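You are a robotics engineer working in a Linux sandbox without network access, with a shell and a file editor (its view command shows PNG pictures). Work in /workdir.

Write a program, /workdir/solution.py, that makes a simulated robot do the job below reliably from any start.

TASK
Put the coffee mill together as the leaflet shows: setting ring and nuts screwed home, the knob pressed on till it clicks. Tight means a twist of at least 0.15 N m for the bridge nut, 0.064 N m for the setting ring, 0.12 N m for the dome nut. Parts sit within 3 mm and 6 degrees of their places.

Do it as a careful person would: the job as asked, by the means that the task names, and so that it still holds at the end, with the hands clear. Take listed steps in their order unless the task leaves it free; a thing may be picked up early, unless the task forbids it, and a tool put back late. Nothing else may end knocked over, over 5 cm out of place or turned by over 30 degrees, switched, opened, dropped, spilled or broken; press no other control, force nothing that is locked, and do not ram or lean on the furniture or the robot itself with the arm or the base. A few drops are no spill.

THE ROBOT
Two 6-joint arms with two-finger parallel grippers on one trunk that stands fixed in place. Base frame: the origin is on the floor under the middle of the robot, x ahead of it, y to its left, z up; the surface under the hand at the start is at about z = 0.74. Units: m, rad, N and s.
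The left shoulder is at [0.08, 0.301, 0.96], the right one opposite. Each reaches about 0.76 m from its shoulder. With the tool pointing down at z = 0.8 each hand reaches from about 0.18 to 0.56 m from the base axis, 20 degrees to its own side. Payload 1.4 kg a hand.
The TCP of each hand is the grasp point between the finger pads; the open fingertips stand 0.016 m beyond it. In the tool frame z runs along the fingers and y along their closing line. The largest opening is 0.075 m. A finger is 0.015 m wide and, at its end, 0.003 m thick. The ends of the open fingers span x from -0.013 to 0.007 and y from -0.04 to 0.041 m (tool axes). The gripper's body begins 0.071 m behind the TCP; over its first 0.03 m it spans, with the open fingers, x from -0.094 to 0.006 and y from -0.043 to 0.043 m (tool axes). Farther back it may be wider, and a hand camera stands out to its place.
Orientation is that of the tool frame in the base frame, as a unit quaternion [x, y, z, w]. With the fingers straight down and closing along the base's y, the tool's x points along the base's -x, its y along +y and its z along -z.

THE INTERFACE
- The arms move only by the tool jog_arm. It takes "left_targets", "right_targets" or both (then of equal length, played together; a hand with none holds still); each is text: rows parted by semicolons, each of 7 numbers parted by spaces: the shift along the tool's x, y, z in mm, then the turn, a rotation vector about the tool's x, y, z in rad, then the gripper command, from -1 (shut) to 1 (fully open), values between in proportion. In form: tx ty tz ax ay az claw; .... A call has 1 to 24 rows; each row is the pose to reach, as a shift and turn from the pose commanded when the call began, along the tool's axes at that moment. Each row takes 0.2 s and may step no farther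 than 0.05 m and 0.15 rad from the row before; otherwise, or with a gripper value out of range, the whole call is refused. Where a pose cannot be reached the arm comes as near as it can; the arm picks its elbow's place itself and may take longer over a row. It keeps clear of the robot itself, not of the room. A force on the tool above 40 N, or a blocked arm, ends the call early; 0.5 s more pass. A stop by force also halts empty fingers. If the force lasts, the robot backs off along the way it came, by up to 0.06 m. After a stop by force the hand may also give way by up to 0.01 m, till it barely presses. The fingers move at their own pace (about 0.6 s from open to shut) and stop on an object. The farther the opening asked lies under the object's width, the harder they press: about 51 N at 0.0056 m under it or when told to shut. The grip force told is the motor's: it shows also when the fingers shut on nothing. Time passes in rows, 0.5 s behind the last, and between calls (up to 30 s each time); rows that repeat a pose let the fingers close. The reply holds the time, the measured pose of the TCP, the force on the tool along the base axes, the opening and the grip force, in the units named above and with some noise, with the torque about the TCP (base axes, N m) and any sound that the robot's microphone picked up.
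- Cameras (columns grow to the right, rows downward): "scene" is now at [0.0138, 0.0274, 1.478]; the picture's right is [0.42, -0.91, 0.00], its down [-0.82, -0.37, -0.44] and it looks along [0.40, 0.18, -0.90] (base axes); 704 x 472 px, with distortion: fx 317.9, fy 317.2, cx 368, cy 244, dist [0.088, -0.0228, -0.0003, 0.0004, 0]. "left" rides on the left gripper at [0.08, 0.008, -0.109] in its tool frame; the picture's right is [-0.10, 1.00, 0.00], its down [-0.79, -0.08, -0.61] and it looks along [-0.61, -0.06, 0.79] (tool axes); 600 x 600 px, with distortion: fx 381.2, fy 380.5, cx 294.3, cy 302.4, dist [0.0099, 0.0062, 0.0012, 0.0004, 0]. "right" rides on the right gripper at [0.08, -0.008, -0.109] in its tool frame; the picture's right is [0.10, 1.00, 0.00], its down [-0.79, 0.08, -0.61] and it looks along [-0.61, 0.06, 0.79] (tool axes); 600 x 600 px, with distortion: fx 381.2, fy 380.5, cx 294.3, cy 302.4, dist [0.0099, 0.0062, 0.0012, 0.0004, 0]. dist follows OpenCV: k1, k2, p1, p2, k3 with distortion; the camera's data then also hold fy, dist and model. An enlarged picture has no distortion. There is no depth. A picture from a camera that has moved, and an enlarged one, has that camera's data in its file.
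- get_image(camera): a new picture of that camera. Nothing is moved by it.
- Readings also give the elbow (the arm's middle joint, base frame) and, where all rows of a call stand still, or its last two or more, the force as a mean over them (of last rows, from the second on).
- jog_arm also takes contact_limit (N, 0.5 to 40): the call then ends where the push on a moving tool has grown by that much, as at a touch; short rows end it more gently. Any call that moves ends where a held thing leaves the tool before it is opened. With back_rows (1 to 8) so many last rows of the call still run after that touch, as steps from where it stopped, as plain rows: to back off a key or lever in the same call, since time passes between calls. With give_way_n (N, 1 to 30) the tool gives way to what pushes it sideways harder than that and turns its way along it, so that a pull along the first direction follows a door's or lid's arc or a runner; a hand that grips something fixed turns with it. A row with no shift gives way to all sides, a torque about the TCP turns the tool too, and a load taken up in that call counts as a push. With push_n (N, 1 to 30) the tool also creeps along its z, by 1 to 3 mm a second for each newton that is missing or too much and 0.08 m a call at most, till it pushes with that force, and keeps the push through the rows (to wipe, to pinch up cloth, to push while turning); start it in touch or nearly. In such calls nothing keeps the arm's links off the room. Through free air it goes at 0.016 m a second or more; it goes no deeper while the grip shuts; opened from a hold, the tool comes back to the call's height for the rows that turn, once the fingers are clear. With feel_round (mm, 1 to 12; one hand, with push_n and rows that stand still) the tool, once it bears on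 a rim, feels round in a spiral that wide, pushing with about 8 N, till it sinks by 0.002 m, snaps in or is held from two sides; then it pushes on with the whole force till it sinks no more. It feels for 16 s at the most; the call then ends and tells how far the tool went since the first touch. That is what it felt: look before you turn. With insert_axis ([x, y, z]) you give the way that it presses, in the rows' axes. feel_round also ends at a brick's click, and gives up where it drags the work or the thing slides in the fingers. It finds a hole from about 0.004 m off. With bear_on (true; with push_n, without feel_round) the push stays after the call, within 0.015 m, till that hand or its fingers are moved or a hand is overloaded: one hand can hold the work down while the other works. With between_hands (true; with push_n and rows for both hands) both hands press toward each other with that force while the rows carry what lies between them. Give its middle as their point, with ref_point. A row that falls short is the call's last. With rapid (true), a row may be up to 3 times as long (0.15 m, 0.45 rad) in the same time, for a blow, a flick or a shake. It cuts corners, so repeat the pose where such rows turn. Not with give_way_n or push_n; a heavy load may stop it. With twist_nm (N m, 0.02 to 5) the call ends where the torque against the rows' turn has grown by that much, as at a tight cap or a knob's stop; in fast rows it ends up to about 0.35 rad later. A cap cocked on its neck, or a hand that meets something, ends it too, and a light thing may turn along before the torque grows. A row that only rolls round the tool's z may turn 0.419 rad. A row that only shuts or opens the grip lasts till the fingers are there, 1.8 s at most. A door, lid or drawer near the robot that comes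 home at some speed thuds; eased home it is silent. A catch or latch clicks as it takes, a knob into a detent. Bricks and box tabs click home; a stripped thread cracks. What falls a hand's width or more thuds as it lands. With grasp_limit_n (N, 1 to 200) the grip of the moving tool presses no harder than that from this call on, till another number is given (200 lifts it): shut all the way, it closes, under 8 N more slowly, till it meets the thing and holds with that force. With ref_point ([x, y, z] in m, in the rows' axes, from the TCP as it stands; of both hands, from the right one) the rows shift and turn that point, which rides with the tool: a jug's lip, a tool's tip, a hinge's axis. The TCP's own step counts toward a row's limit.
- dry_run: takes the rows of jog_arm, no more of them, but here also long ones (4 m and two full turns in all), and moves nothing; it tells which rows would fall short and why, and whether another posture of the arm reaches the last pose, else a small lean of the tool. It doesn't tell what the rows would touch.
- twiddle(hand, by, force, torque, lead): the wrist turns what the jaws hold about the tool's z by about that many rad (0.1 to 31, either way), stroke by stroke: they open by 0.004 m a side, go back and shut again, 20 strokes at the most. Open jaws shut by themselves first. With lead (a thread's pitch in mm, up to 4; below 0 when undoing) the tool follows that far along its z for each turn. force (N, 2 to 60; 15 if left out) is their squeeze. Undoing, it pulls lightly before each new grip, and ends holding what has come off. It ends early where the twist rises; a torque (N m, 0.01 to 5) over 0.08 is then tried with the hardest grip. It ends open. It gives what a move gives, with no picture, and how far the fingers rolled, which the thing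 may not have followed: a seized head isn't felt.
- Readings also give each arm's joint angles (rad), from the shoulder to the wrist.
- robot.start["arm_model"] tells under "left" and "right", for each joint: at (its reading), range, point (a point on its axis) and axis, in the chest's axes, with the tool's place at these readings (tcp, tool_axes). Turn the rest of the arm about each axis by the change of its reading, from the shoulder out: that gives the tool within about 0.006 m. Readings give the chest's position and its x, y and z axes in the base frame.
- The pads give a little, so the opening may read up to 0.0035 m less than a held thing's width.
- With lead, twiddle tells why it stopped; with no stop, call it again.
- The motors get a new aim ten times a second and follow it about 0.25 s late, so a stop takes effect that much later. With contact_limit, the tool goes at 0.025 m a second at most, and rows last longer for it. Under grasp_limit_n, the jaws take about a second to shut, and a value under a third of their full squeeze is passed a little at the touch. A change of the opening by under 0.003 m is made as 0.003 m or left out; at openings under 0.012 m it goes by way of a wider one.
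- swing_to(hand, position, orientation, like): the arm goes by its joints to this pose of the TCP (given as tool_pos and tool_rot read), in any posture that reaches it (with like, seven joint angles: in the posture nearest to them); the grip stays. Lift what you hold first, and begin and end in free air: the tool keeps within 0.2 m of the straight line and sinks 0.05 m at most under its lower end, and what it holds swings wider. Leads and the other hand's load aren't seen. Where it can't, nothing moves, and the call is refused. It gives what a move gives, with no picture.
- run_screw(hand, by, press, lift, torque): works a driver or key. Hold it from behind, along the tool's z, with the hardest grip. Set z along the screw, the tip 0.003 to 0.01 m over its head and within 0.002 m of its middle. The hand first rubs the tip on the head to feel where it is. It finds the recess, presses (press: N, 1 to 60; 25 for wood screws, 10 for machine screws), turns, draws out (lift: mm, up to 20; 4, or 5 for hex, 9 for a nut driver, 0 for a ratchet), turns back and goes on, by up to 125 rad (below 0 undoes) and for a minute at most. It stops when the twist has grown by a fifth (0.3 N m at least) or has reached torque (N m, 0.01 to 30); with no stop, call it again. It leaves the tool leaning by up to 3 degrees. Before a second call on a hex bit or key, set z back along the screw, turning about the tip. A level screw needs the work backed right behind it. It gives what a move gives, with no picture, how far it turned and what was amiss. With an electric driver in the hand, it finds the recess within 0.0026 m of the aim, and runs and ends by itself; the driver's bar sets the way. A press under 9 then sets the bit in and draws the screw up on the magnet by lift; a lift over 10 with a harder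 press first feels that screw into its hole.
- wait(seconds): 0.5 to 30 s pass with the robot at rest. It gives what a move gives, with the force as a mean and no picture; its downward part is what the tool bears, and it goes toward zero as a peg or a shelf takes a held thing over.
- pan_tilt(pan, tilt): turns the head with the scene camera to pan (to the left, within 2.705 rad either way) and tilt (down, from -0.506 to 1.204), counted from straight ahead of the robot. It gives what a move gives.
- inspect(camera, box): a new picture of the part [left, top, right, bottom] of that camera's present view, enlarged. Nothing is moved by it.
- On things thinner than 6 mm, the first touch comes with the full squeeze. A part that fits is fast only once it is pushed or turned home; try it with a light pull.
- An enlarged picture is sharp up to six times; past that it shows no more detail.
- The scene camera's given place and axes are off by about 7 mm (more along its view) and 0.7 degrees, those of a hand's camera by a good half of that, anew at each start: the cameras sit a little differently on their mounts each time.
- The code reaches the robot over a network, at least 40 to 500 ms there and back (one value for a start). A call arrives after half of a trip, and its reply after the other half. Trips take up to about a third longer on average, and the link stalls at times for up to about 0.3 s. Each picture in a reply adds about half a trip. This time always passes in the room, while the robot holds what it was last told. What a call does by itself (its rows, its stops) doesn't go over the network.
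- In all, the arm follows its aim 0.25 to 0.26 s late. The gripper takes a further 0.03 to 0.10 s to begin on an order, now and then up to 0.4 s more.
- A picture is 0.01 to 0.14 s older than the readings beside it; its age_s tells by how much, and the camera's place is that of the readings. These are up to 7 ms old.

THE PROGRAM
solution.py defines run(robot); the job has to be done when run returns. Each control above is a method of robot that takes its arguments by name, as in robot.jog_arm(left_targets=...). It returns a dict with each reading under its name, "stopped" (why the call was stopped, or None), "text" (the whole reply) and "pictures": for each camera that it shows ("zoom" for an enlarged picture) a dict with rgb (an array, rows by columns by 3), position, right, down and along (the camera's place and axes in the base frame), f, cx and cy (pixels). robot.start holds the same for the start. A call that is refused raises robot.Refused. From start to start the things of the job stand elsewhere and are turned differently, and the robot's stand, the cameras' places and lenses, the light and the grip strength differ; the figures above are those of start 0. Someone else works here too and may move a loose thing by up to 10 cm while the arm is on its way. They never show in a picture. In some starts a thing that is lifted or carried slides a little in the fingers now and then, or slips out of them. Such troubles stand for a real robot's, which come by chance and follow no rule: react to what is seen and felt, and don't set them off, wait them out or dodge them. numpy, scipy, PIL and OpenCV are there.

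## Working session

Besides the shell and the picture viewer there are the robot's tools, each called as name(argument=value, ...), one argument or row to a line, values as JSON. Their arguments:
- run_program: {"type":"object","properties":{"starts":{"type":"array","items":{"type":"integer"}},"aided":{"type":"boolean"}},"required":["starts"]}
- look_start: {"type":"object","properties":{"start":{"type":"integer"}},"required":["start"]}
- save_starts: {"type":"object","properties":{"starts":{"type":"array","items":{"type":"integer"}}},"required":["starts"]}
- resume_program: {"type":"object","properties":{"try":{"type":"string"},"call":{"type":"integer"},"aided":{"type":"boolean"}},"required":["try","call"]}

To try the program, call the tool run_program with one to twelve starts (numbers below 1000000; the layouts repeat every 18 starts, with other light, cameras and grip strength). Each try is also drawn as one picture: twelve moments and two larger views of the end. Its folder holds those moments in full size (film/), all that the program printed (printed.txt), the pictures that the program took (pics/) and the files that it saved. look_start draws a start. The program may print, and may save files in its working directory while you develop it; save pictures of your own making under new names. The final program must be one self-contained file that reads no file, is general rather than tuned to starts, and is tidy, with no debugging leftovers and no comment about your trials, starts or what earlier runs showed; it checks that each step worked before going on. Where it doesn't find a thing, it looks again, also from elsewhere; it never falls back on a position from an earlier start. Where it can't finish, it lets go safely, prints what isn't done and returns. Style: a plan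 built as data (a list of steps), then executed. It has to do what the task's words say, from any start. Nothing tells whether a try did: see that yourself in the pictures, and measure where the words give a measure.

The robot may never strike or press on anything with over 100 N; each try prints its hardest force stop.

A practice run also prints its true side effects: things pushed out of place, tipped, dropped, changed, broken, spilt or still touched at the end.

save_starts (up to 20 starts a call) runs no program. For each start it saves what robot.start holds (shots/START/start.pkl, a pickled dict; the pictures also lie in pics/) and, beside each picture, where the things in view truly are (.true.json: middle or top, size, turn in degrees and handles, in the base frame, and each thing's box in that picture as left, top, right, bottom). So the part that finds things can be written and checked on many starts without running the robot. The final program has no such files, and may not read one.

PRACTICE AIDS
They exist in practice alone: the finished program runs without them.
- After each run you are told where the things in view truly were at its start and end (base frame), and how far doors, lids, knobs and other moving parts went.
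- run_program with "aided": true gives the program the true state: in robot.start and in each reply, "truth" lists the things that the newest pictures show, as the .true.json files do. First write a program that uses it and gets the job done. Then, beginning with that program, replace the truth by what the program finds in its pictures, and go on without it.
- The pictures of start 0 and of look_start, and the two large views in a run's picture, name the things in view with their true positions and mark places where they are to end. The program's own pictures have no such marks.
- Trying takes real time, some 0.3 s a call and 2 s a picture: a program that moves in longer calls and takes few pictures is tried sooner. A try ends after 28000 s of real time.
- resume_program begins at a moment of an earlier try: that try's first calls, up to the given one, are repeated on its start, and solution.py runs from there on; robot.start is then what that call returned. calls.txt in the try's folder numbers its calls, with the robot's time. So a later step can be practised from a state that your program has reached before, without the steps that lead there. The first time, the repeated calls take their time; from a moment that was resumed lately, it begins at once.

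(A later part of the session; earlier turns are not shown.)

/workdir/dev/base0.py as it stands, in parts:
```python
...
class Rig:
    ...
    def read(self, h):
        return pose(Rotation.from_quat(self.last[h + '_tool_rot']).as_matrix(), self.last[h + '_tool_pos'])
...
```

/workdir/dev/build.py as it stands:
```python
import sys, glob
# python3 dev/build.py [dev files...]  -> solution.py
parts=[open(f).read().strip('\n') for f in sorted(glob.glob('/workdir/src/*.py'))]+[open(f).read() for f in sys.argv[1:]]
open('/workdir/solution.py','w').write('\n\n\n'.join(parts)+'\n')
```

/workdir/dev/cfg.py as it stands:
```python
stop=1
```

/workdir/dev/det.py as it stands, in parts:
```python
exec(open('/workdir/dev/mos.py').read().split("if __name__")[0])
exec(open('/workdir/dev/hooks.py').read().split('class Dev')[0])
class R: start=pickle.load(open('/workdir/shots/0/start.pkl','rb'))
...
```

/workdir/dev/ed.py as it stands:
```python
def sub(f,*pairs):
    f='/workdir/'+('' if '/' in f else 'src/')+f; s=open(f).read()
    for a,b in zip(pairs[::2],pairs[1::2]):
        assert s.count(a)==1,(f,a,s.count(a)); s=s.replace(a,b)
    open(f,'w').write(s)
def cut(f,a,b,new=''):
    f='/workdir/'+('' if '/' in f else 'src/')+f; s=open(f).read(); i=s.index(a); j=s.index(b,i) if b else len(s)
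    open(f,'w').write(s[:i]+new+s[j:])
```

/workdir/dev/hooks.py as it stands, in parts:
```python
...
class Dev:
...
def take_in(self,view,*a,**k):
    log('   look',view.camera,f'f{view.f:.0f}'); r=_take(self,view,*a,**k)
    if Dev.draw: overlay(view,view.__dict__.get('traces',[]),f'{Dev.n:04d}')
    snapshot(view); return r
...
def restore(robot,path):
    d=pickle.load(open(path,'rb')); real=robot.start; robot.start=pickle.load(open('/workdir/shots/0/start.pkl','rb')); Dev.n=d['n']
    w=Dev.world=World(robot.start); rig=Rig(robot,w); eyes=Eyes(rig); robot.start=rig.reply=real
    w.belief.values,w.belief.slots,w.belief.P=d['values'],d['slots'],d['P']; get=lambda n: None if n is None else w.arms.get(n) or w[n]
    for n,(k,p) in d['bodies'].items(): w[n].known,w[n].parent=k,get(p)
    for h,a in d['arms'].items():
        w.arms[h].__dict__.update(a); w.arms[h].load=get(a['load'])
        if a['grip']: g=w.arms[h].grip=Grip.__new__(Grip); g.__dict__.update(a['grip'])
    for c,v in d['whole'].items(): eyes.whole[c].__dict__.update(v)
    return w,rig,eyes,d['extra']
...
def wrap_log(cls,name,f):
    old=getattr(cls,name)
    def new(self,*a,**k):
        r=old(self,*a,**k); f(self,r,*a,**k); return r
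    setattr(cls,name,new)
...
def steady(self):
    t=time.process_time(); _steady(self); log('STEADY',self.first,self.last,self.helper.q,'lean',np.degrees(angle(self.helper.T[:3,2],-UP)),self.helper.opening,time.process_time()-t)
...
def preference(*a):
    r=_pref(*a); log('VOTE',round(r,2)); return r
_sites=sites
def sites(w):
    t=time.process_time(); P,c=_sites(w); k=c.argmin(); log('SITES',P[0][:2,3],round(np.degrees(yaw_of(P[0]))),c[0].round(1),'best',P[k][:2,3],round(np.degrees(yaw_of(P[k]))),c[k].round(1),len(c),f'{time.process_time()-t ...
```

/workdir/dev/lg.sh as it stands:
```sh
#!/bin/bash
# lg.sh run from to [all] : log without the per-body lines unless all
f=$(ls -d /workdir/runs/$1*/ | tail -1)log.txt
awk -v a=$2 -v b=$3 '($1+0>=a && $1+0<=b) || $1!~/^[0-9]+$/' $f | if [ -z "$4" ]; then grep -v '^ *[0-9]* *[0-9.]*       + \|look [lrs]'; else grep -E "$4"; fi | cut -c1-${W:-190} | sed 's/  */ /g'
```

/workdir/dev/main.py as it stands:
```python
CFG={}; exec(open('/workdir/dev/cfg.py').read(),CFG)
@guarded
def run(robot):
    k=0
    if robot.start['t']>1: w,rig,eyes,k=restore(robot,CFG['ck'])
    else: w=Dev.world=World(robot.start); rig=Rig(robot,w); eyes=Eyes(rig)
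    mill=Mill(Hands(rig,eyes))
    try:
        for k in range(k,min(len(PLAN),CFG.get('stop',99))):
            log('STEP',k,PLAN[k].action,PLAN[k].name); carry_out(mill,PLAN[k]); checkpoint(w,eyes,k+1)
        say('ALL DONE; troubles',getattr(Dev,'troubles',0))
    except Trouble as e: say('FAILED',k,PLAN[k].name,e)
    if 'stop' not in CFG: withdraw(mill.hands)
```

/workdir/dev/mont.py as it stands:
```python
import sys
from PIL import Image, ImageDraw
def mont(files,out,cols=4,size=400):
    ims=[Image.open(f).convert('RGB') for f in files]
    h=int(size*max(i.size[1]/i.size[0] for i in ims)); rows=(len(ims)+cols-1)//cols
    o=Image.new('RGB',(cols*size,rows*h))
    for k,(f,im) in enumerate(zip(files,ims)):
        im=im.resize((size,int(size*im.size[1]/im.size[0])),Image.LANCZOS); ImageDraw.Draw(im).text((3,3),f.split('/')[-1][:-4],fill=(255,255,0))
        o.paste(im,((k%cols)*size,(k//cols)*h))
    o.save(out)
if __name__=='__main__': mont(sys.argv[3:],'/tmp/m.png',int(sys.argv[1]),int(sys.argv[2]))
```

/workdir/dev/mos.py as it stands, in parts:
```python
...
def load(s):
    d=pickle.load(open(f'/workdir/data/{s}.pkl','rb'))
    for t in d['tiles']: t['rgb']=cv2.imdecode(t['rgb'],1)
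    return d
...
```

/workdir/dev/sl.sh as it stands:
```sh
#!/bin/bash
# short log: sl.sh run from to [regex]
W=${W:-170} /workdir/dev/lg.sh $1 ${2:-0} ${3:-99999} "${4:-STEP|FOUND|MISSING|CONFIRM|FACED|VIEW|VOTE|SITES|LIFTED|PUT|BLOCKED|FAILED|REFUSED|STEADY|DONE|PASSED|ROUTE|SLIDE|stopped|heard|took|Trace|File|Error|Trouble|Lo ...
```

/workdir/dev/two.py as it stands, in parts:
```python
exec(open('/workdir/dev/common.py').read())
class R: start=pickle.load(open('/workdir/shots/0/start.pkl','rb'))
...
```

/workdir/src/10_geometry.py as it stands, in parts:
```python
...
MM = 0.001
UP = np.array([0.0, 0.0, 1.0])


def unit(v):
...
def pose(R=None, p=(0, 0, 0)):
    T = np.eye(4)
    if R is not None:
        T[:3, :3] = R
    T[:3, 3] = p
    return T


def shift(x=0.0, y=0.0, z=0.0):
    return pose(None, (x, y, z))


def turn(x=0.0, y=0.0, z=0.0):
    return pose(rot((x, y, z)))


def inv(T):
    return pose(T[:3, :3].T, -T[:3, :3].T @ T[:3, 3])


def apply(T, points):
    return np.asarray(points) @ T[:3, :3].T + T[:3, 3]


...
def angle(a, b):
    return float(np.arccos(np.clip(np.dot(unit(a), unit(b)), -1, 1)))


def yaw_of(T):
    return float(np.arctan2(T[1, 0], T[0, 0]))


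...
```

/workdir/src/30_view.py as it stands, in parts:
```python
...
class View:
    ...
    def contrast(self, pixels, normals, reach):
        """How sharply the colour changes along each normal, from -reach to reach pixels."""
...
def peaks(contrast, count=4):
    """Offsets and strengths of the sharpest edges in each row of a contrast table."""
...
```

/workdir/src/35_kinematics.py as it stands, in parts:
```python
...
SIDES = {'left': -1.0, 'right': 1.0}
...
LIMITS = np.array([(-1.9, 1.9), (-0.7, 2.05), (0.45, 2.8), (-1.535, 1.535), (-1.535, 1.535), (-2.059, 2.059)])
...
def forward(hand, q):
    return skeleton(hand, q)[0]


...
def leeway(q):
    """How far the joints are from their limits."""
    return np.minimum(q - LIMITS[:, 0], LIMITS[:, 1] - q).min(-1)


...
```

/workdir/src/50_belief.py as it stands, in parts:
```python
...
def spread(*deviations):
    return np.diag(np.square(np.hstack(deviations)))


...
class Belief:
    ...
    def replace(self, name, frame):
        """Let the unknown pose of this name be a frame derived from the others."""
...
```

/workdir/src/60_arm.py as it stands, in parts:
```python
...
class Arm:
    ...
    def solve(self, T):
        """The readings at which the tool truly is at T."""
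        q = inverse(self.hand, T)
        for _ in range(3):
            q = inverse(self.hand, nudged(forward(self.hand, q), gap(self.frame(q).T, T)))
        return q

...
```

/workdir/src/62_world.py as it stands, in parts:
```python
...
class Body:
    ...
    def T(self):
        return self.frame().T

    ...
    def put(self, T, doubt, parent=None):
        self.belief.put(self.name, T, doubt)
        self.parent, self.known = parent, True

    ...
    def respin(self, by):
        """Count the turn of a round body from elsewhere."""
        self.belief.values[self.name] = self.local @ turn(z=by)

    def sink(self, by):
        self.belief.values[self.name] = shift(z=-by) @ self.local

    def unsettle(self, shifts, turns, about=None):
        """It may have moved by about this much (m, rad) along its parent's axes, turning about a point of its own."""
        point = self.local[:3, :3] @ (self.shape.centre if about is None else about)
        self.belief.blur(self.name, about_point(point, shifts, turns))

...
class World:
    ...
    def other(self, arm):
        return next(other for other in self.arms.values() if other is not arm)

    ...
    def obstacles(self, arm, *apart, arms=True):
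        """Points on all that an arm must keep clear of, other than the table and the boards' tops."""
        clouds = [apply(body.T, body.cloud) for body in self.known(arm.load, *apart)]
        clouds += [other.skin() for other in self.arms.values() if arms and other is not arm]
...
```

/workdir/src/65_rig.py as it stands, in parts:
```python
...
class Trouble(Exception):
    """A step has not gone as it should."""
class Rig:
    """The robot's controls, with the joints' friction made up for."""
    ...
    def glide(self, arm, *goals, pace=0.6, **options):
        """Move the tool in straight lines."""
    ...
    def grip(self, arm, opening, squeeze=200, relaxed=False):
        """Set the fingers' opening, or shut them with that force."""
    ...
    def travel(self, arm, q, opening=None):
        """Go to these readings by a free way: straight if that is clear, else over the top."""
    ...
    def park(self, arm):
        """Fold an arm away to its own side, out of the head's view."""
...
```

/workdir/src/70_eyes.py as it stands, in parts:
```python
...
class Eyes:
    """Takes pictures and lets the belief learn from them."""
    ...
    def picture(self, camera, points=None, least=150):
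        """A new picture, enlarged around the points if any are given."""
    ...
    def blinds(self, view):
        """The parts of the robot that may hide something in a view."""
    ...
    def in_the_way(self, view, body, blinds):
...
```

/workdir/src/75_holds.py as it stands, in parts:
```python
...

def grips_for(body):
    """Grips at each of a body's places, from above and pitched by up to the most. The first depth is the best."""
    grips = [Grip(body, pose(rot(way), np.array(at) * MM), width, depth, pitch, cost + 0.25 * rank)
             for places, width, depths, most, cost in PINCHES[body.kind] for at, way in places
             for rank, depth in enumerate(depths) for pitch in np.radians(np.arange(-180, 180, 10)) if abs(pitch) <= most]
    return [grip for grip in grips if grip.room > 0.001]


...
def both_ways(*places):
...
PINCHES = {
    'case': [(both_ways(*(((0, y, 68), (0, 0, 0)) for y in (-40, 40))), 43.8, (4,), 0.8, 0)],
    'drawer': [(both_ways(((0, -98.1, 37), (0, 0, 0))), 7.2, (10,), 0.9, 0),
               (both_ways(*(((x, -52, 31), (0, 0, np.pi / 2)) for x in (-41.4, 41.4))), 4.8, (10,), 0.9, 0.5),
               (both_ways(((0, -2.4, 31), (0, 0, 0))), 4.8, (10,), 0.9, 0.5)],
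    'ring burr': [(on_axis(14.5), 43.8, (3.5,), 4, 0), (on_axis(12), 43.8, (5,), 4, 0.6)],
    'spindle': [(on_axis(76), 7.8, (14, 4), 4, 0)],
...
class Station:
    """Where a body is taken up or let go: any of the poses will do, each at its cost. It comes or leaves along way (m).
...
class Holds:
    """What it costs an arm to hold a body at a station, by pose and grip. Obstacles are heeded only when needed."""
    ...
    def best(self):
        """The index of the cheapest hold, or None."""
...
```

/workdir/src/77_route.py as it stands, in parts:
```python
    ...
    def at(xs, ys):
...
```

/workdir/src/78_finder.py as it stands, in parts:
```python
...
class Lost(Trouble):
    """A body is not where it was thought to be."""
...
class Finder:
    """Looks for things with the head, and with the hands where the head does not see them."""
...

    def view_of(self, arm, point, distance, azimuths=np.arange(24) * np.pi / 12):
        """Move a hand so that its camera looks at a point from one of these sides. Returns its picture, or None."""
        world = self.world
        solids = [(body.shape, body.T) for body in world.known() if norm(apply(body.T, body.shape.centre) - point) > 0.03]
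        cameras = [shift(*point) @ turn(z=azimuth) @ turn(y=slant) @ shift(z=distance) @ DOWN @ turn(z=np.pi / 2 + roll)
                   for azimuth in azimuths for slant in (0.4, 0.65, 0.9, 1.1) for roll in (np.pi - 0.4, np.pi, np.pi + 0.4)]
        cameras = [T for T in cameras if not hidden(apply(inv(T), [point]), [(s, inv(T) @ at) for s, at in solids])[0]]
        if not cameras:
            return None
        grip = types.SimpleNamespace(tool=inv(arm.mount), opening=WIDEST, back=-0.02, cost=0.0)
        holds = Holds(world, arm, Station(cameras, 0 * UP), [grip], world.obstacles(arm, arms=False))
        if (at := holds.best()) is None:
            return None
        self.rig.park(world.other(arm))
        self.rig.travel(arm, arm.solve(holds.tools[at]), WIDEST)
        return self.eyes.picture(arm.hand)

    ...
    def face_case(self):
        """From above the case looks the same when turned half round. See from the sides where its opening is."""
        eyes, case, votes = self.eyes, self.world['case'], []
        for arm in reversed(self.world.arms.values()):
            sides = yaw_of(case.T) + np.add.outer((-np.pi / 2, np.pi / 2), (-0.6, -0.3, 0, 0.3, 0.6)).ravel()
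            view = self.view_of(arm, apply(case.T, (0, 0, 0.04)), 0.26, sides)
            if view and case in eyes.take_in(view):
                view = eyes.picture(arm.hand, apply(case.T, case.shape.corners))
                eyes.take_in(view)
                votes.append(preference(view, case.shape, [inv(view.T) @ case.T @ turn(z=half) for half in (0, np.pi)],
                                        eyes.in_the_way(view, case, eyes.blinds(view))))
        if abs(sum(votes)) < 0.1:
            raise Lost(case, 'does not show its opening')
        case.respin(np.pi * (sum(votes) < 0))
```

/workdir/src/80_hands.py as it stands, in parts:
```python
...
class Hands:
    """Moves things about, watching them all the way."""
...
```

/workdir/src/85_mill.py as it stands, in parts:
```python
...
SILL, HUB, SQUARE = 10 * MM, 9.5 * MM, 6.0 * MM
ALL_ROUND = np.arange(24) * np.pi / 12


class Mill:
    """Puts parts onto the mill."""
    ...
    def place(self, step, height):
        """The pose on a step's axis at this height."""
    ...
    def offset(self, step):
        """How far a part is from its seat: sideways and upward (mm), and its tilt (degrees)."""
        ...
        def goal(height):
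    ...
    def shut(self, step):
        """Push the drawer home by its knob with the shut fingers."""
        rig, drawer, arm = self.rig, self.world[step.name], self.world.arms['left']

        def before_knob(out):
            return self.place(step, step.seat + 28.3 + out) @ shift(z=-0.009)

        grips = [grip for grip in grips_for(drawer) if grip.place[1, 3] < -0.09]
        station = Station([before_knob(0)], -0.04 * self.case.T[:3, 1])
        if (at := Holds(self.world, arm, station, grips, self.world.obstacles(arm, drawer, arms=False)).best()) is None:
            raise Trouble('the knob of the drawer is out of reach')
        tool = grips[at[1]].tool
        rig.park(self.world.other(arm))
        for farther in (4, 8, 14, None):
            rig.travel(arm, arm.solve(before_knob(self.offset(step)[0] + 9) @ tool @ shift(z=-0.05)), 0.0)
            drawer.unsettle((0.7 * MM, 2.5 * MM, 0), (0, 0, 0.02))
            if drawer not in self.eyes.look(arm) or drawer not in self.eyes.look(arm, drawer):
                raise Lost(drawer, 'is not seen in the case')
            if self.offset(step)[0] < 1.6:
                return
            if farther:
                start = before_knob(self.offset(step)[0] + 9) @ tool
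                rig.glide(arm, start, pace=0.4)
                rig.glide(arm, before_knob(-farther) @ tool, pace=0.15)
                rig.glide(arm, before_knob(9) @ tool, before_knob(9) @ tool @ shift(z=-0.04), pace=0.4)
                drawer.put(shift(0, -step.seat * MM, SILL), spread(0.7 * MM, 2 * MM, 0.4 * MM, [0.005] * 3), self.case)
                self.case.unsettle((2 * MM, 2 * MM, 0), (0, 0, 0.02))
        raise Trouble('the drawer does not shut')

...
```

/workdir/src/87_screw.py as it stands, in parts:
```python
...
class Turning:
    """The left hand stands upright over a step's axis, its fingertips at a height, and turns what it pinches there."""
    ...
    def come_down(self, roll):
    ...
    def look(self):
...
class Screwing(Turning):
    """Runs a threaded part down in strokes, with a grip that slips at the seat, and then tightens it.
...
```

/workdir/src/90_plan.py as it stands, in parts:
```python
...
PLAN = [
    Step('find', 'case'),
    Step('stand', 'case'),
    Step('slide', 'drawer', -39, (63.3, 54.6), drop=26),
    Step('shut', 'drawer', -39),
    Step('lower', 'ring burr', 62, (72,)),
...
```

run_program(
  starts=[116,117],
  aided=true,
)

```text
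start 116: the program ran to its end; ended at 101 s after 71 calls; force stops 0; side effects: none; picture: runs/029_start116/film.png
truly, at the start (base frame, m): mill case middle [0.344, 0.054, 0.804], turned -13.0 degrees; grounds drawer middle [0.403, 0.461, 0.769], turned 161.0 degrees; ring burr middle [0.533, 0.213, 0.749], turned 178.0 degrees; burr spindle middle [0.359, 0.292, 0.758], turned -136.0 degrees; mill funnel middle [0.245, 0.391, 0.768], turned 34.0 degrees; bearing bridge middle [0.294, 0.242, 0.763], turned -91.0 degrees; spindle bush middle [0.504, -0.169, 0.757], turned 170.0 degrees; thrust washer middle [0.447, -0.236, 0.76], turned -90.0 degrees; lock washer middle [0.359, -0.158, 0.76], turned -90.0 degrees; mill crank middle [0.359, -0.276, 0.772], turned -90.0 degrees; bridge nut middle [0.243, 0.175, 0.755], turned -36.0 degrees; bridge nut middle [0.427, 0.196, 0.755], turned 107.0 degrees; setting ring middle [0.526, -0.227, 0.744], turned -28.0 degrees; dome nut middle [0.285, -0.433, 0.749], turned 172.0 degrees; crank knob middle [0.422, -0.306, 0.763], turned 56.0 degrees; crank parts board middle [0.355, -0.25, 0.752], turned -90.0 degrees
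truly, at the end (base frame, m): mill case middle [0.344, 0.054, 0.804], turned -13.0 degrees; grounds drawer middle [0.403, 0.461, 0.769], turned 161.0 degrees; ring burr middle [0.533, 0.213, 0.749], turned 178.0 degrees; burr spindle middle [0.359, 0.292, 0.758], turned -136.0 degrees; mill funnel middle [0.245, 0.391, 0.768], turned 34.0 degrees; bearing bridge middle [0.294, 0.242, 0.763], turned -91.0 degrees; spindle bush middle [0.504, -0.169, 0.757], turned 170.0 degrees; thrust washer middle [0.447, -0.236, 0.76], turned -90.0 degrees; lock washer middle [0.359, -0.158, 0.76], turned -90.0 degrees; mill crank middle [0.359, -0.276, 0.772], turned -90.0 degrees; bridge nut middle [0.243, 0.175, 0.755], turned -36.0 degrees; bridge nut middle [0.427, 0.196, 0.755], turned 107.0 degrees; setting ring middle [0.526, -0.227, 0.744], turned -28.0 degrees; dome nut middle [0.285, -0.433, 0.749], turned 172.0 degrees; crank knob middle [0.422, -0.306, 0.763], turned 56.0 degrees; crank parts board middle [0.355, -0.25, 0.752], turned -90.0 degrees
71 ALL DONE; troubles 1
71 cpu 23 t 101.1

start 117: the program ran to its end; ended at 61 s after 40 calls; force stops 0; side effects: none; picture: runs/029_start117/film.png
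truly, at the start (base frame, m): mill case middle [0.426, 0.083, 0.804], turned 133.0 degrees; grounds drawer middle [0.546, 0.515, 0.769], turned -122.0 degrees; ring burr middle [0.582, 0.335, 0.759], turned 108.0 degrees; burr spindle middle [0.523, 0.324, 0.802], turned -10.0 degrees; mill funnel middle [0.368, 0.499, 0.766], turned 71.0 degrees; bearing bridge middle [0.389, 0.288, 0.763], turned -90.0 degrees; spindle bush middle [0.637, -0.31, 0.748], turned -67.0 degrees; thrust washer middle [0.547, -0.186, 0.76], turned -90.0 degrees; lock washer middle [0.459, -0.108, 0.76], turned -90.0 degrees; mill crank middle [0.459, -0.225, 0.772], turned -90.0 degrees; bridge nut middle [0.289, 0.241, 0.745], turned 62.0 degrees; bridge nut middle [0.534, 0.223, 0.755], turned -23.0 degrees; setting ring middle [0.65, -0.201, 0.744], turned -93.0 degrees; dome nut middle [0.336, -0.172, 0.758], turned -122.0 degrees; crank knob middle [0.411, -0.25, 0.763], turned 62.0 degrees; crank parts board middle [0.455, -0.2, 0.752], turned -90.0 degrees
truly, at the end (base frame, m): mill case middle [0.426, 0.083, 0.804], turned 133.0 degrees; ring burr middle [0.582, 0.335, 0.759], turned 108.0 degrees; burr spindle middle [0.523, 0.324, 0.802], turned -10.0 degrees; bearing bridge middle [0.389, 0.288, 0.763], turned -90.0 degrees; spindle bush middle [0.637, -0.31, 0.748], turned -67.0 degrees; thrust washer middle [0.547, -0.186, 0.76], turned -90.0 degrees; lock washer middle [0.459, -0.108, 0.76], turned -90.0 degrees; mill crank middle [0.459, -0.225, 0.772], turned -90.0 degrees; bridge nut middle [0.289, 0.241, 0.745], turned 62.0 degrees; bridge nut middle [0.534, 0.223, 0.755], turned -23.0 degrees; setting ring middle [0.65, -0.201, 0.744], turned -93.0 degrees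; dome nut middle [0.336, -0.172, 0.758], turned -122.0 degrees; crank knob middle [0.411, -0.25, 0.763], turned 62.0 degrees; crank parts board middle [0.455, -0.2, 0.752], turned -90.0 degrees; burr parts board middle [0.455, 0.35, 0.749], turned -90.0 degrees; mill leaflet middle [0.773, 0.157, 0.873], turned -105.0 degrees
40 ALL DONE; troubles 0
40 cpu 17 t 60.0
```

```bash
cd /workdir && W=130 dev/sl.sh 029_start116 | head -45; W=130 dev/sl.sh 029_start117 | grep -v FOUND | head -20; W=120 dev/lg.sh 029_start116 32 38 . | head -50
```

```text
 0 0.0 STEP 0 find case
 8 11.8 FOUND leaflet 0.96 [ 0.68 -0.06 0.87] 
 23 11.8 FOUND right board 0.7 [ 0.35 -0.25 0.75] err -9 2 -0 tilt 0/0 yaw -0
 23 11.8 FOUND left board 0.62 [0.35 0.3 0.75] 
 23 11.8 FOUND case 0.75 [0.34 0.06 0.8 ] err -6 2 -1 tilt 0/0 yaw 0
 23 11.8 FOUND drawer 0.69 [0.4 0.46 0.77] err -5 1 -1 tilt 8/8 yaw -0
 23 11.8 FOUND bridge 0.9 [0.29 0.24 0.76] err -6 2 -0 tilt 1/0 yaw 180
 23 11.8 FOUND crank 0.83 [ 0.35 -0.27 0.77] err -8 2 0 tilt 0/0 yaw -0
 23 11.8 FOUND spindle 0.65 [0.35 0.29 0.76] err -6 1 0 tilt 96/97
 23 11.8 FOUND funnel 0.8 [0.24 0.39 0.77] err -6 3 0 tilt 2/0
 23 11.8 FOUND ring burr 0.77 [0.53 0.21 0.75] err -6 2 -1 tilt 1/0
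 23 11.8 FOUND knob 0.75 [ 0.41 -0.3 0.76] err -9 2 -0 tilt 77/76
 23 11.8 FOUND setting ring 0.74 [ 0.52 -0.22 0.75] err -11 3 3 tilt 1/0
 23 11.8 FOUND thrust washer 0.86 [ 0.44 -0.23 0.76] err -9 2 -0 tilt 1/0
 23 11.8 FOUND bush 0.77 [ 0.49 -0.17 0.76] err -9 2 1 tilt 1/0
 23 11.8 FOUND lock washer 0.83 [ 0.35 -0.16 0.76] err -8 2 -0 tilt 2/0
 23 11.8 FOUND dome nut 0.61 [ 0.28 -0.43 0.75] err -9 4 -0 tilt 86/86
 23 11.8 FOUND bridge nut 1 0.78 [0.23 0.18 0.76] err -8 2 5 tilt 1/0
 23 11.8 FOUND bridge nut 2 0.75 [0.42 0.2 0.76] err -7 2 0 tilt 0/0
 23 11.8 MISSING []
 27 35.0 VIEW right [0.34 0.06 0.78] True [ 0.91 0.62 1.43 1.11 -0.01 0.26]
 28 35.0 VOTE 0.0
 35 56.5 VIEW left [0.34 0.06 0.78] True [-0.63 0.47 1.66 1. -0.01 1.67]
 36 56.5 VOTE 0.08
 36 56.5 TROUBLE the case does not show its opening
 58 70.2 FOUND case 0.76 [0.34 0.06 0.8 ] err -5 3 -1 tilt 0/0 yaw -0
 58 70.2 MISSING []
 62 81.9 VIEW right [0.34 0.06 0.78] True [ 0.87 0.65 1.39 1.15 -0.03 0.25]
 63 81.9 VOTE 0.0
 70 101.1 VIEW left [0.34 0.06 0.78] True [-0.83 0.41 1.75 0.94 0.02 -1.62]
 71 101.1 VOTE 0.49
 71 101.1 FACED err -4 2 0 tilt 0/0 yaw -0
 71 101.1 ALL DONE; troubles 1
 0 0.0 STEP 0 find case
 27 14.3 MISSING []
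 31 40.8 VIEW right [0.43 0.08 0.78] True [0.8 0.63 1.47 0.79 0.02 0.15]
 32 40.8 VOTE -0.27
 39 60.0 VIEW left [0.43 0.08 0.78] True [-0.59 0.56 1.51 1.07 0.01 -1.15]
 40 60.0 VOTE -0.28
 40 60.0 FACED err 1 -0 0 tilt 0/0 yaw 0
 40 60.0 ALL DONE; troubles 0
 35 56.5 VIEW left [0.34 0.06 0.78] True [-0.63 0.47 1.66 1. -0.01 1.67]
 35 56.5 look left f381
 35 56.5 + case n108 q0.75 s 3.6 mv [13.3 5.8 6.6 0.1 0.5 3.6] err -5.5 2.0 -0.2 tilt 0.2/0 yaw 
 35 56.5 + bridge n234 q0.86 s 1.0 mv [ 0.2 -1.2 -0. 0.4 0.2 0.3] err -4.6 3.2 -0.8 tilt 0.6/0 yaw 
 35 56.5 + bridge nut 2 n195 q0.72 s 2.5 mv [-0.3 -0. -1.7 -0.2 1.2 -2.5] err -4.9 2.2 -0.1 tilt 0.1/0
 35 56.5 + spindle n205 q0.49 s 1.6 mv [ 0.1 -1. 0.9 -2.2 -1.3 -0.1] err -3.7 2.6 -0.1 tilt 96.0/97
 35 56.5 + bridge nut 1 n113 q0.78 s 0.2 mv [-0.1 -0.1 0.3 -1. 0. -1.5] err -4.9 4.9 -0.0 tilt 0.8/0
 35 56.5 + thrust washer n 20 q0.76 s 5.6 mv [ 1.6 -3.1 3. 0.5 0.9 1. ] err -9.0 1.6 -0.8 tilt 0.2/0
 35 56.5 + right board n 93 q0.69 s 2.2 mv [ 1.4 -1.3 -0.2 -0. 0. -0.1] 
 35 56.5 + left board n203 q0.70 s 1.5 mv [ 0.1 -0.7 0.2 0.1 0.1 0.1] err -2.7 2.0 0.6 tilt 0.2/0 yaw -
 36 56.5 look left f702
 36 56.5 + case n108 q0.71 s 0.2 mv [-0. 0.1 0.3 -0.1 -0.1 0. ] err -5.6 2.4 0.9 tilt 0.1/0 yaw -
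 36 56.5 + right board n139 q0.57 s 0.1 mv [-0.2 0.2 0.1 -0.2 0. 0.1] 
 36 56.5 VOTE 0.08
 36 56.5 TROUBLE the case does not show its opening
 37 56.5 fingers left q0.65 [ 5.13 -0.07 -2.58 0.2 0.23 0.13]
 38 56.5 fingers right q0.71 [-0.84 -0.8 -2.43 0.24 -0.27 -0.09]
```

```bash
cd /workdir && sed -n 120,131p src/55_match.py; python3 dev/mont.py 3 400 runs/029_start116/ov/00{28,36,71}.jpg runs/029_start117/ov/00{32,40,39}.jpg
```

```text
def preference(view, shape, poses, others):
    """By how much the edges that only the first of two poses has are seen better than those that only the second has."""
    traces, seen = [Trace(view, shape, T, others, 700) for T in poses], []
    for trace, other in (traces, traces[::-1]):
        own = cKDTree(other.pixels).query(trace.pixels)[0] > 2 * MM * trace.zoom
        if own.sum() < 5:
            return 0.0
        offsets, strengths = peaks(view.contrast(trace.pixels[own], trace.normals[own], 6))
        seen.append((strengths * np.exp(-0.5 * (offsets / (0.6 * MM * trace.zoom)) ** 2)).max(1).mean())
    return seen[0] - seen[1]
```

View /tmp/m.png

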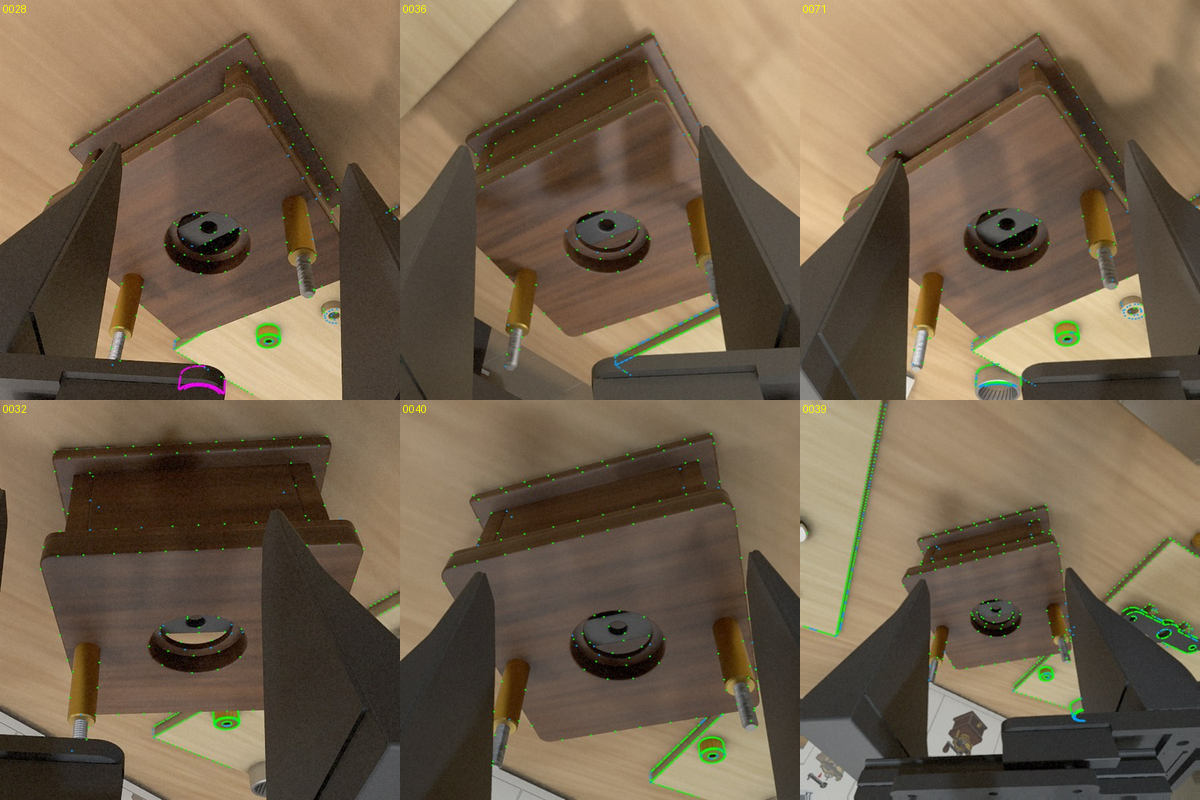

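```bash
cd /workdir && cat > /tmp/e3.py <<'EOF'
exec(open('/workdir/dev/ed.py').read())
cut('55_match.py',"        if own.sum() < 5:","    return seen[0]",'''        offsets, strengths = peaks(view.contrast(trace.pixels, trace.normals, 6))
        hits = (strengths * np.exp(-0.5 * (offsets / (0.7 * MM * trace.zoom)) ** 2)).max(1)
        seen.append(np.mean([*hits[own], *[0.3] * 6]))
''')
sub('78_finder.py',"def view_of(self, arm, point, distance, azimuths=np.arange(24) * np.pi / 12):","def view_of(self, arm, point, distance, azimuths=ALL_ROUND, slants=(0.1, 0.4, 0.65, 0.9)):",
"for slant in (0.4, 0.65, 0.9, 1.1) for roll in (np.pi - 0.4, np.pi, np.pi + 0.4)]","for slant in slants for roll in (-0.4, 0, 0.4)]","turn(z=np.pi / 2 + roll)","turn(z=roll - np.pi / 2)")
cut('78_finder.py',"        eyes, case, votes =","",'''        eyes, case, votes = self.eyes, self.world['case'], []
        for hand, askew in zip(['right', 'left'] * 3, (0.2, 0.2, 0.5, 0.5, 0.75, 0.75)):
            sides = yaw_of(case.T) + np.add.outer((-np.pi / 2, np.pi / 2), (-askew, askew)).ravel()
            view = self.view_of(self.world.arms[hand], apply(case.T, (0, 0, 0.04)), 0.26, sides, (0.65, 0.8, 0.95, 1.1))
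            if view and case not in eyes.take_in(view):
                raise Lost(case, 'is not where it was')
            if view:
                view = eyes.picture(hand, apply(case.T, case.shape.corners))
                eyes.take_in(view)
                votes.append(preference(view, case.shape, [inv(view.T) @ case.T @ turn(z=half) for half in (0, np.pi)],
                                        eyes.in_the_way(view, case, eyes.blinds(view))))
            if len(votes) > 1 and abs(sum(votes)) > 0.3:
                return case.respin(np.pi * (sum(votes) < 0))
        raise Trouble('the case does not show its opening')
''')
sub('85_mill.py',"ALL_ROUND = np.arange(24) * np.pi / 12\n","")
sub('10_geometry.py',"UP = np.array([0.0, 0.0, 1.0])\n","UP = np.array([0.0, 0.0, 1.0])\nALL_ROUND = np.arange(24) * np.pi / 12\n")
open('/workdir/dev/cfg.py','w').write('stop=4\n')
EOF
python3 /tmp/e3.py && python3 dev/build.py dev/hooks.py dev/main.py && cat > dev/mock.py <<'EOF'
# kinematic mock: python3 dev/mock.py CHECKPOINT [stop]  -> runs the rest of the plan without pictures
import os,sys
os.makedirs('/tmp/mock%d'%os.getpid(),exist_ok=True); CK=[os.path.abspath(a) for a in sys.argv[1:] if a.endswith('pkl')]; os.chdir('/tmp/mock%d'%os.getpid())
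exec(open('/workdir/dev/common.py').read()); exec(compile(open('/workdir/dev/hooks.py').read(),'hooks','exec'))
class R: start=pickle.load(open('/workdir/shots/0/start.pkl','rb'))
class All(dict):
    def __contains__(s,k): return True
def command(s,arm,aims,**k):
    arm.q=np.array(aims[-1]); arm.aim=forward(arm.hand,arm.q); arm.lead*=0; arm.opening=arm.asked or Dev.width; s.heard='snap'; return True
def follow(s,arm,path,*a,**k):
    if leeway(np.array(path)).min()<=1e-4: OUT.append(f'!limit{np.argmin(np.minimum(path[-1]-LIMITS[:,0],LIMITS[:,1]-path[-1]))+1}')
    return command(s,arm,path)
Rig.command,Rig.follow=command,follow; Rig.anchor=Rig.press=lambda *a,**k: True
Rig.settle=lambda s,arm,goal,point=pose(),**k: follow(s,arm,[arm.solve(goal@inv(point))])
Eyes.picture=Eyes.follow_slide=lambda *a,**k: None; Eyes.take_in=lambda *a,**k: All(); Finder.confirm=lambda *a: True
_tk=Hands.take
def take(s,arm,body,grip): Dev.width=grip.width; _tk(s,arm,body,grip); OUT.append(arm.hand[0].upper()+f'{np.degrees(angle(arm.T[:3,2],-UP)):.0f}')
Hands.take=take
wrap_log(Hands,'let_go',lambda s,r,arm,*a: OUT.append(f'>{np.degrees(angle(arm.T[:3,2],-UP)):.0f}e{arm.q[2]:.1f}'))
_rg=Turning.regrip
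def regrip(s,*a): Dev.width=s.width-.001; _rg(s,*a)
Turning.regrip=Screwing.regrip=regrip
def srun(s):
    Dev.width=.035
    if s.step.held: s.steady()
    else: s.rig.park(s.helper)
    s.come_down(s.first); s.body.sink(s.mill.offset(s.step)[1]*MM); OUT.append(f'stroke{abs(s.last-s.first):.1f}')
Screwing.run=srun
for ck in CK:
    w,rig,eyes,k0=restore(R,ck); mill=Mill(Hands(rig,eyes)); OUT=[ck.split('/')[-3]]; t0=time.time()
    for st in PLAN[k0:int(os.environ.get('STOP',99))]:
        OUT.append('| '+st.name.replace('bridge nut ','nut').split()[0][:6])
        try: getattr(mill,st.action)(st)
        except Trouble as e:
            OUT.append(f'**{e}**')
            for a in w.arms.values(): a.load=None; a.q=np.array([-SIDES[a.hand]*1.6,.35,1.4,1.3,0,0])
            if st.action in('lower','screw','key','press','slide'): w[st.name].put(inv(mill.case.T)@mill.place(st,st.seat),spread([1e-3]*6),mill.case)
        if st.action=='stand': OUT.append(f"@{mill.case.T[0,3]:.2f},{mill.case.T[1,3]:.2f},{np.degrees(yaw_of(mill.case.T)):.0f} c{_sites(w)[1][0]:.1f}")
    print(*OUT,f'{time.time()-t0:.0f}s',flush=True)
EOF
python3 dev/mock.py runs/029_start11*/ck/*.pkl 2>&1 | tail -20
```

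```text
Traceback (most recent call last):
  File "/workdir/dev/mock.py", line 33, in <module>
    try: getattr(mill,st.action)(st)
         ~~~~~~~~~~~~~~~~~~~~~~~^^^^
  File "hooks", line 122, in new
  File "/workdir/src/85_mill.py", line 150, in shut
    if (at := Holds(self.world, arm, station, grips, self.world.obstacles(arm, drawer, arms=False)).best()) is None:
              ~~~~~^^^^^^^^^^^^^^^^^^^^^^^^^^^^^^^^^^^^^^^^^^^^^^^^^^^^^^^^^^^^^^^^^^^^^^^^^^^^^^^^
  File "/workdir/src/75_holds.py", line 79, in __init__
    self.tools = station.poses[:, None] @ np.array([grip.tool for grip in grips])
                 ~~~~~~~~~~~~~~~~~~~~~~~^~~~~~~~~~~~~~~~~~~~~~~~~~~~~~~~~~~~~~~~~
ValueError: matmul: Input operand 1 has a mismatch in its core dimension 0, with gufunc signature (n?,k),(k,m?)->(n?,m?) (size 0 is different from 4)
```

```bash
cd /workdir && cat > /tmp/e4.py <<'EOF'
exec(open('/workdir/dev/ed.py').read())
sub('75_holds.py',"both_ways(((0, -98.1, 37), (0, 0, 0))), 7.2","both_ways(*(((x, -98.1, 37), (0, 0, 0)) for x in (-23, 23))), 7.2",
'''def grips_for(body):
    """Grips at each of a body's places,''','''def grips_for(body, kind=None):
    """Grips at each of a body's places,''',"in PINCHES[body.kind] for","in PINCHES[kind or body.kind] for",
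"    'ring burr': [(on","    'before the drawer': [(both_ways(((0, -136.4, 24), (0, 0, 0))), 0.0, (6,), 0.9, 0)],\n    'ring burr': [(on")
cut('85_mill.py',"        def before_knob(out):","        raise Trouble('the drawer does not shut')",'''        grips = grips_for(drawer, 'before the drawer')
        station = Station([self.place(step, step.seat - 10)], -0.045 * self.case.T[:3, 1])
        if (at := Holds(self.world, arm, station, grips, self.world.obstacles(arm, drawer, arms=False)).best()) is None:
            raise Trouble('the knob of the drawer is out of reach')

        def touching(out, back=0.0):
            """The tool's pose at which it touches the drawer that stands out by so much."""
            return self.place(step, step.seat + out - 10) @ grips[at[1]].tool @ shift(z=-back)

        rig.park(self.world.other(arm))
        for farther in (4, 8, 14, None):
            rig.travel(arm, arm.solve(touching(self.offset(step)[0] + 10, 0.045)), 0.0)
            drawer.unsettle((0.7 * MM, 2.5 * MM, 0), (0, 0, 0.02))
            if drawer not in self.eyes.look(arm):
                raise Lost(drawer, 'is not seen in the case')
            if self.offset(step)[0] < 1.6:
                return
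            if farther:
                rig.glide(arm, touching(self.offset(step)[0] + 10), pace=0.4)
                rig.glide(arm, touching(-farther), pace=0.15)
                rig.glide(arm, touching(10), touching(10, 0.03), pace=0.4)
                drawer.put(shift(0, -step.seat * MM, SILL), spread(0.7 * MM, 2 * MM, 0.4 * MM, [0.005] * 3), self.case)
                self.case.unsettle((2 * MM, 2 * MM, 0), (0, 0, 0.02))
''')
sub('85_mill.py',"self.world.arms['left']\n\n        grips = grips_for","self.world.arms['left']\n        grips = grips_for")
EOF
python3 /tmp/e4.py; python3 dev/mock.py runs/029_start11*/ck/*.pkl 2>&1 | tail -20
```

```text
029_start116 | case R20 >20e1.1 @0.33,0.07,105 c2.9 | drawer L15 >10e1.7 | drawer | ring L11 >10e1.5 | spindl **no way to bring the spindle to its place** | funnel L30 >32e1.8 | bridge L10 >10e1.7 | bush R19 >20e1.4 | nut1 L10 >10e1.5 stroke4.1 | nut2 L0 >0e1.4 stroke4.1 | thrust R20 >20e1.4 | settin R21 >20e1.4 stroke1.5 | lock R18 >20e1.4 | crank L40 >40e2.4 | dome R35 >50e1.4 stroke4.1 | knob R37 >40e1.6 | dome | drawer 105s
029_start117 | case L10 >10e2.0 @0.35,0.12,90 c1.9 | drawer L15 >20e1.7 | drawer | ring L20 >20e1.8 | spindl L10 >10e1.4 | funnel L12 >32e1.9 | bridge L10 >10e1.8 | bush R40 >40e1.8 | nut1 L0 >0e1.9 stroke4.1 | nut2 L0 >0e1.6 stroke4.1 | thrust R30 >30e1.5 | settin **no way to bring the setting ring to its place** | lock R29 >30e1.5 | crank R30 >30e1.1 | dome L30 >30e1.6 stroke4.0 | knob R37 >40e1.7 | dome | drawer 96s
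```

```bash
cd /workdir && python3 dev/build.py dev/hooks.py dev/main.py
```

```text
(no output)
```

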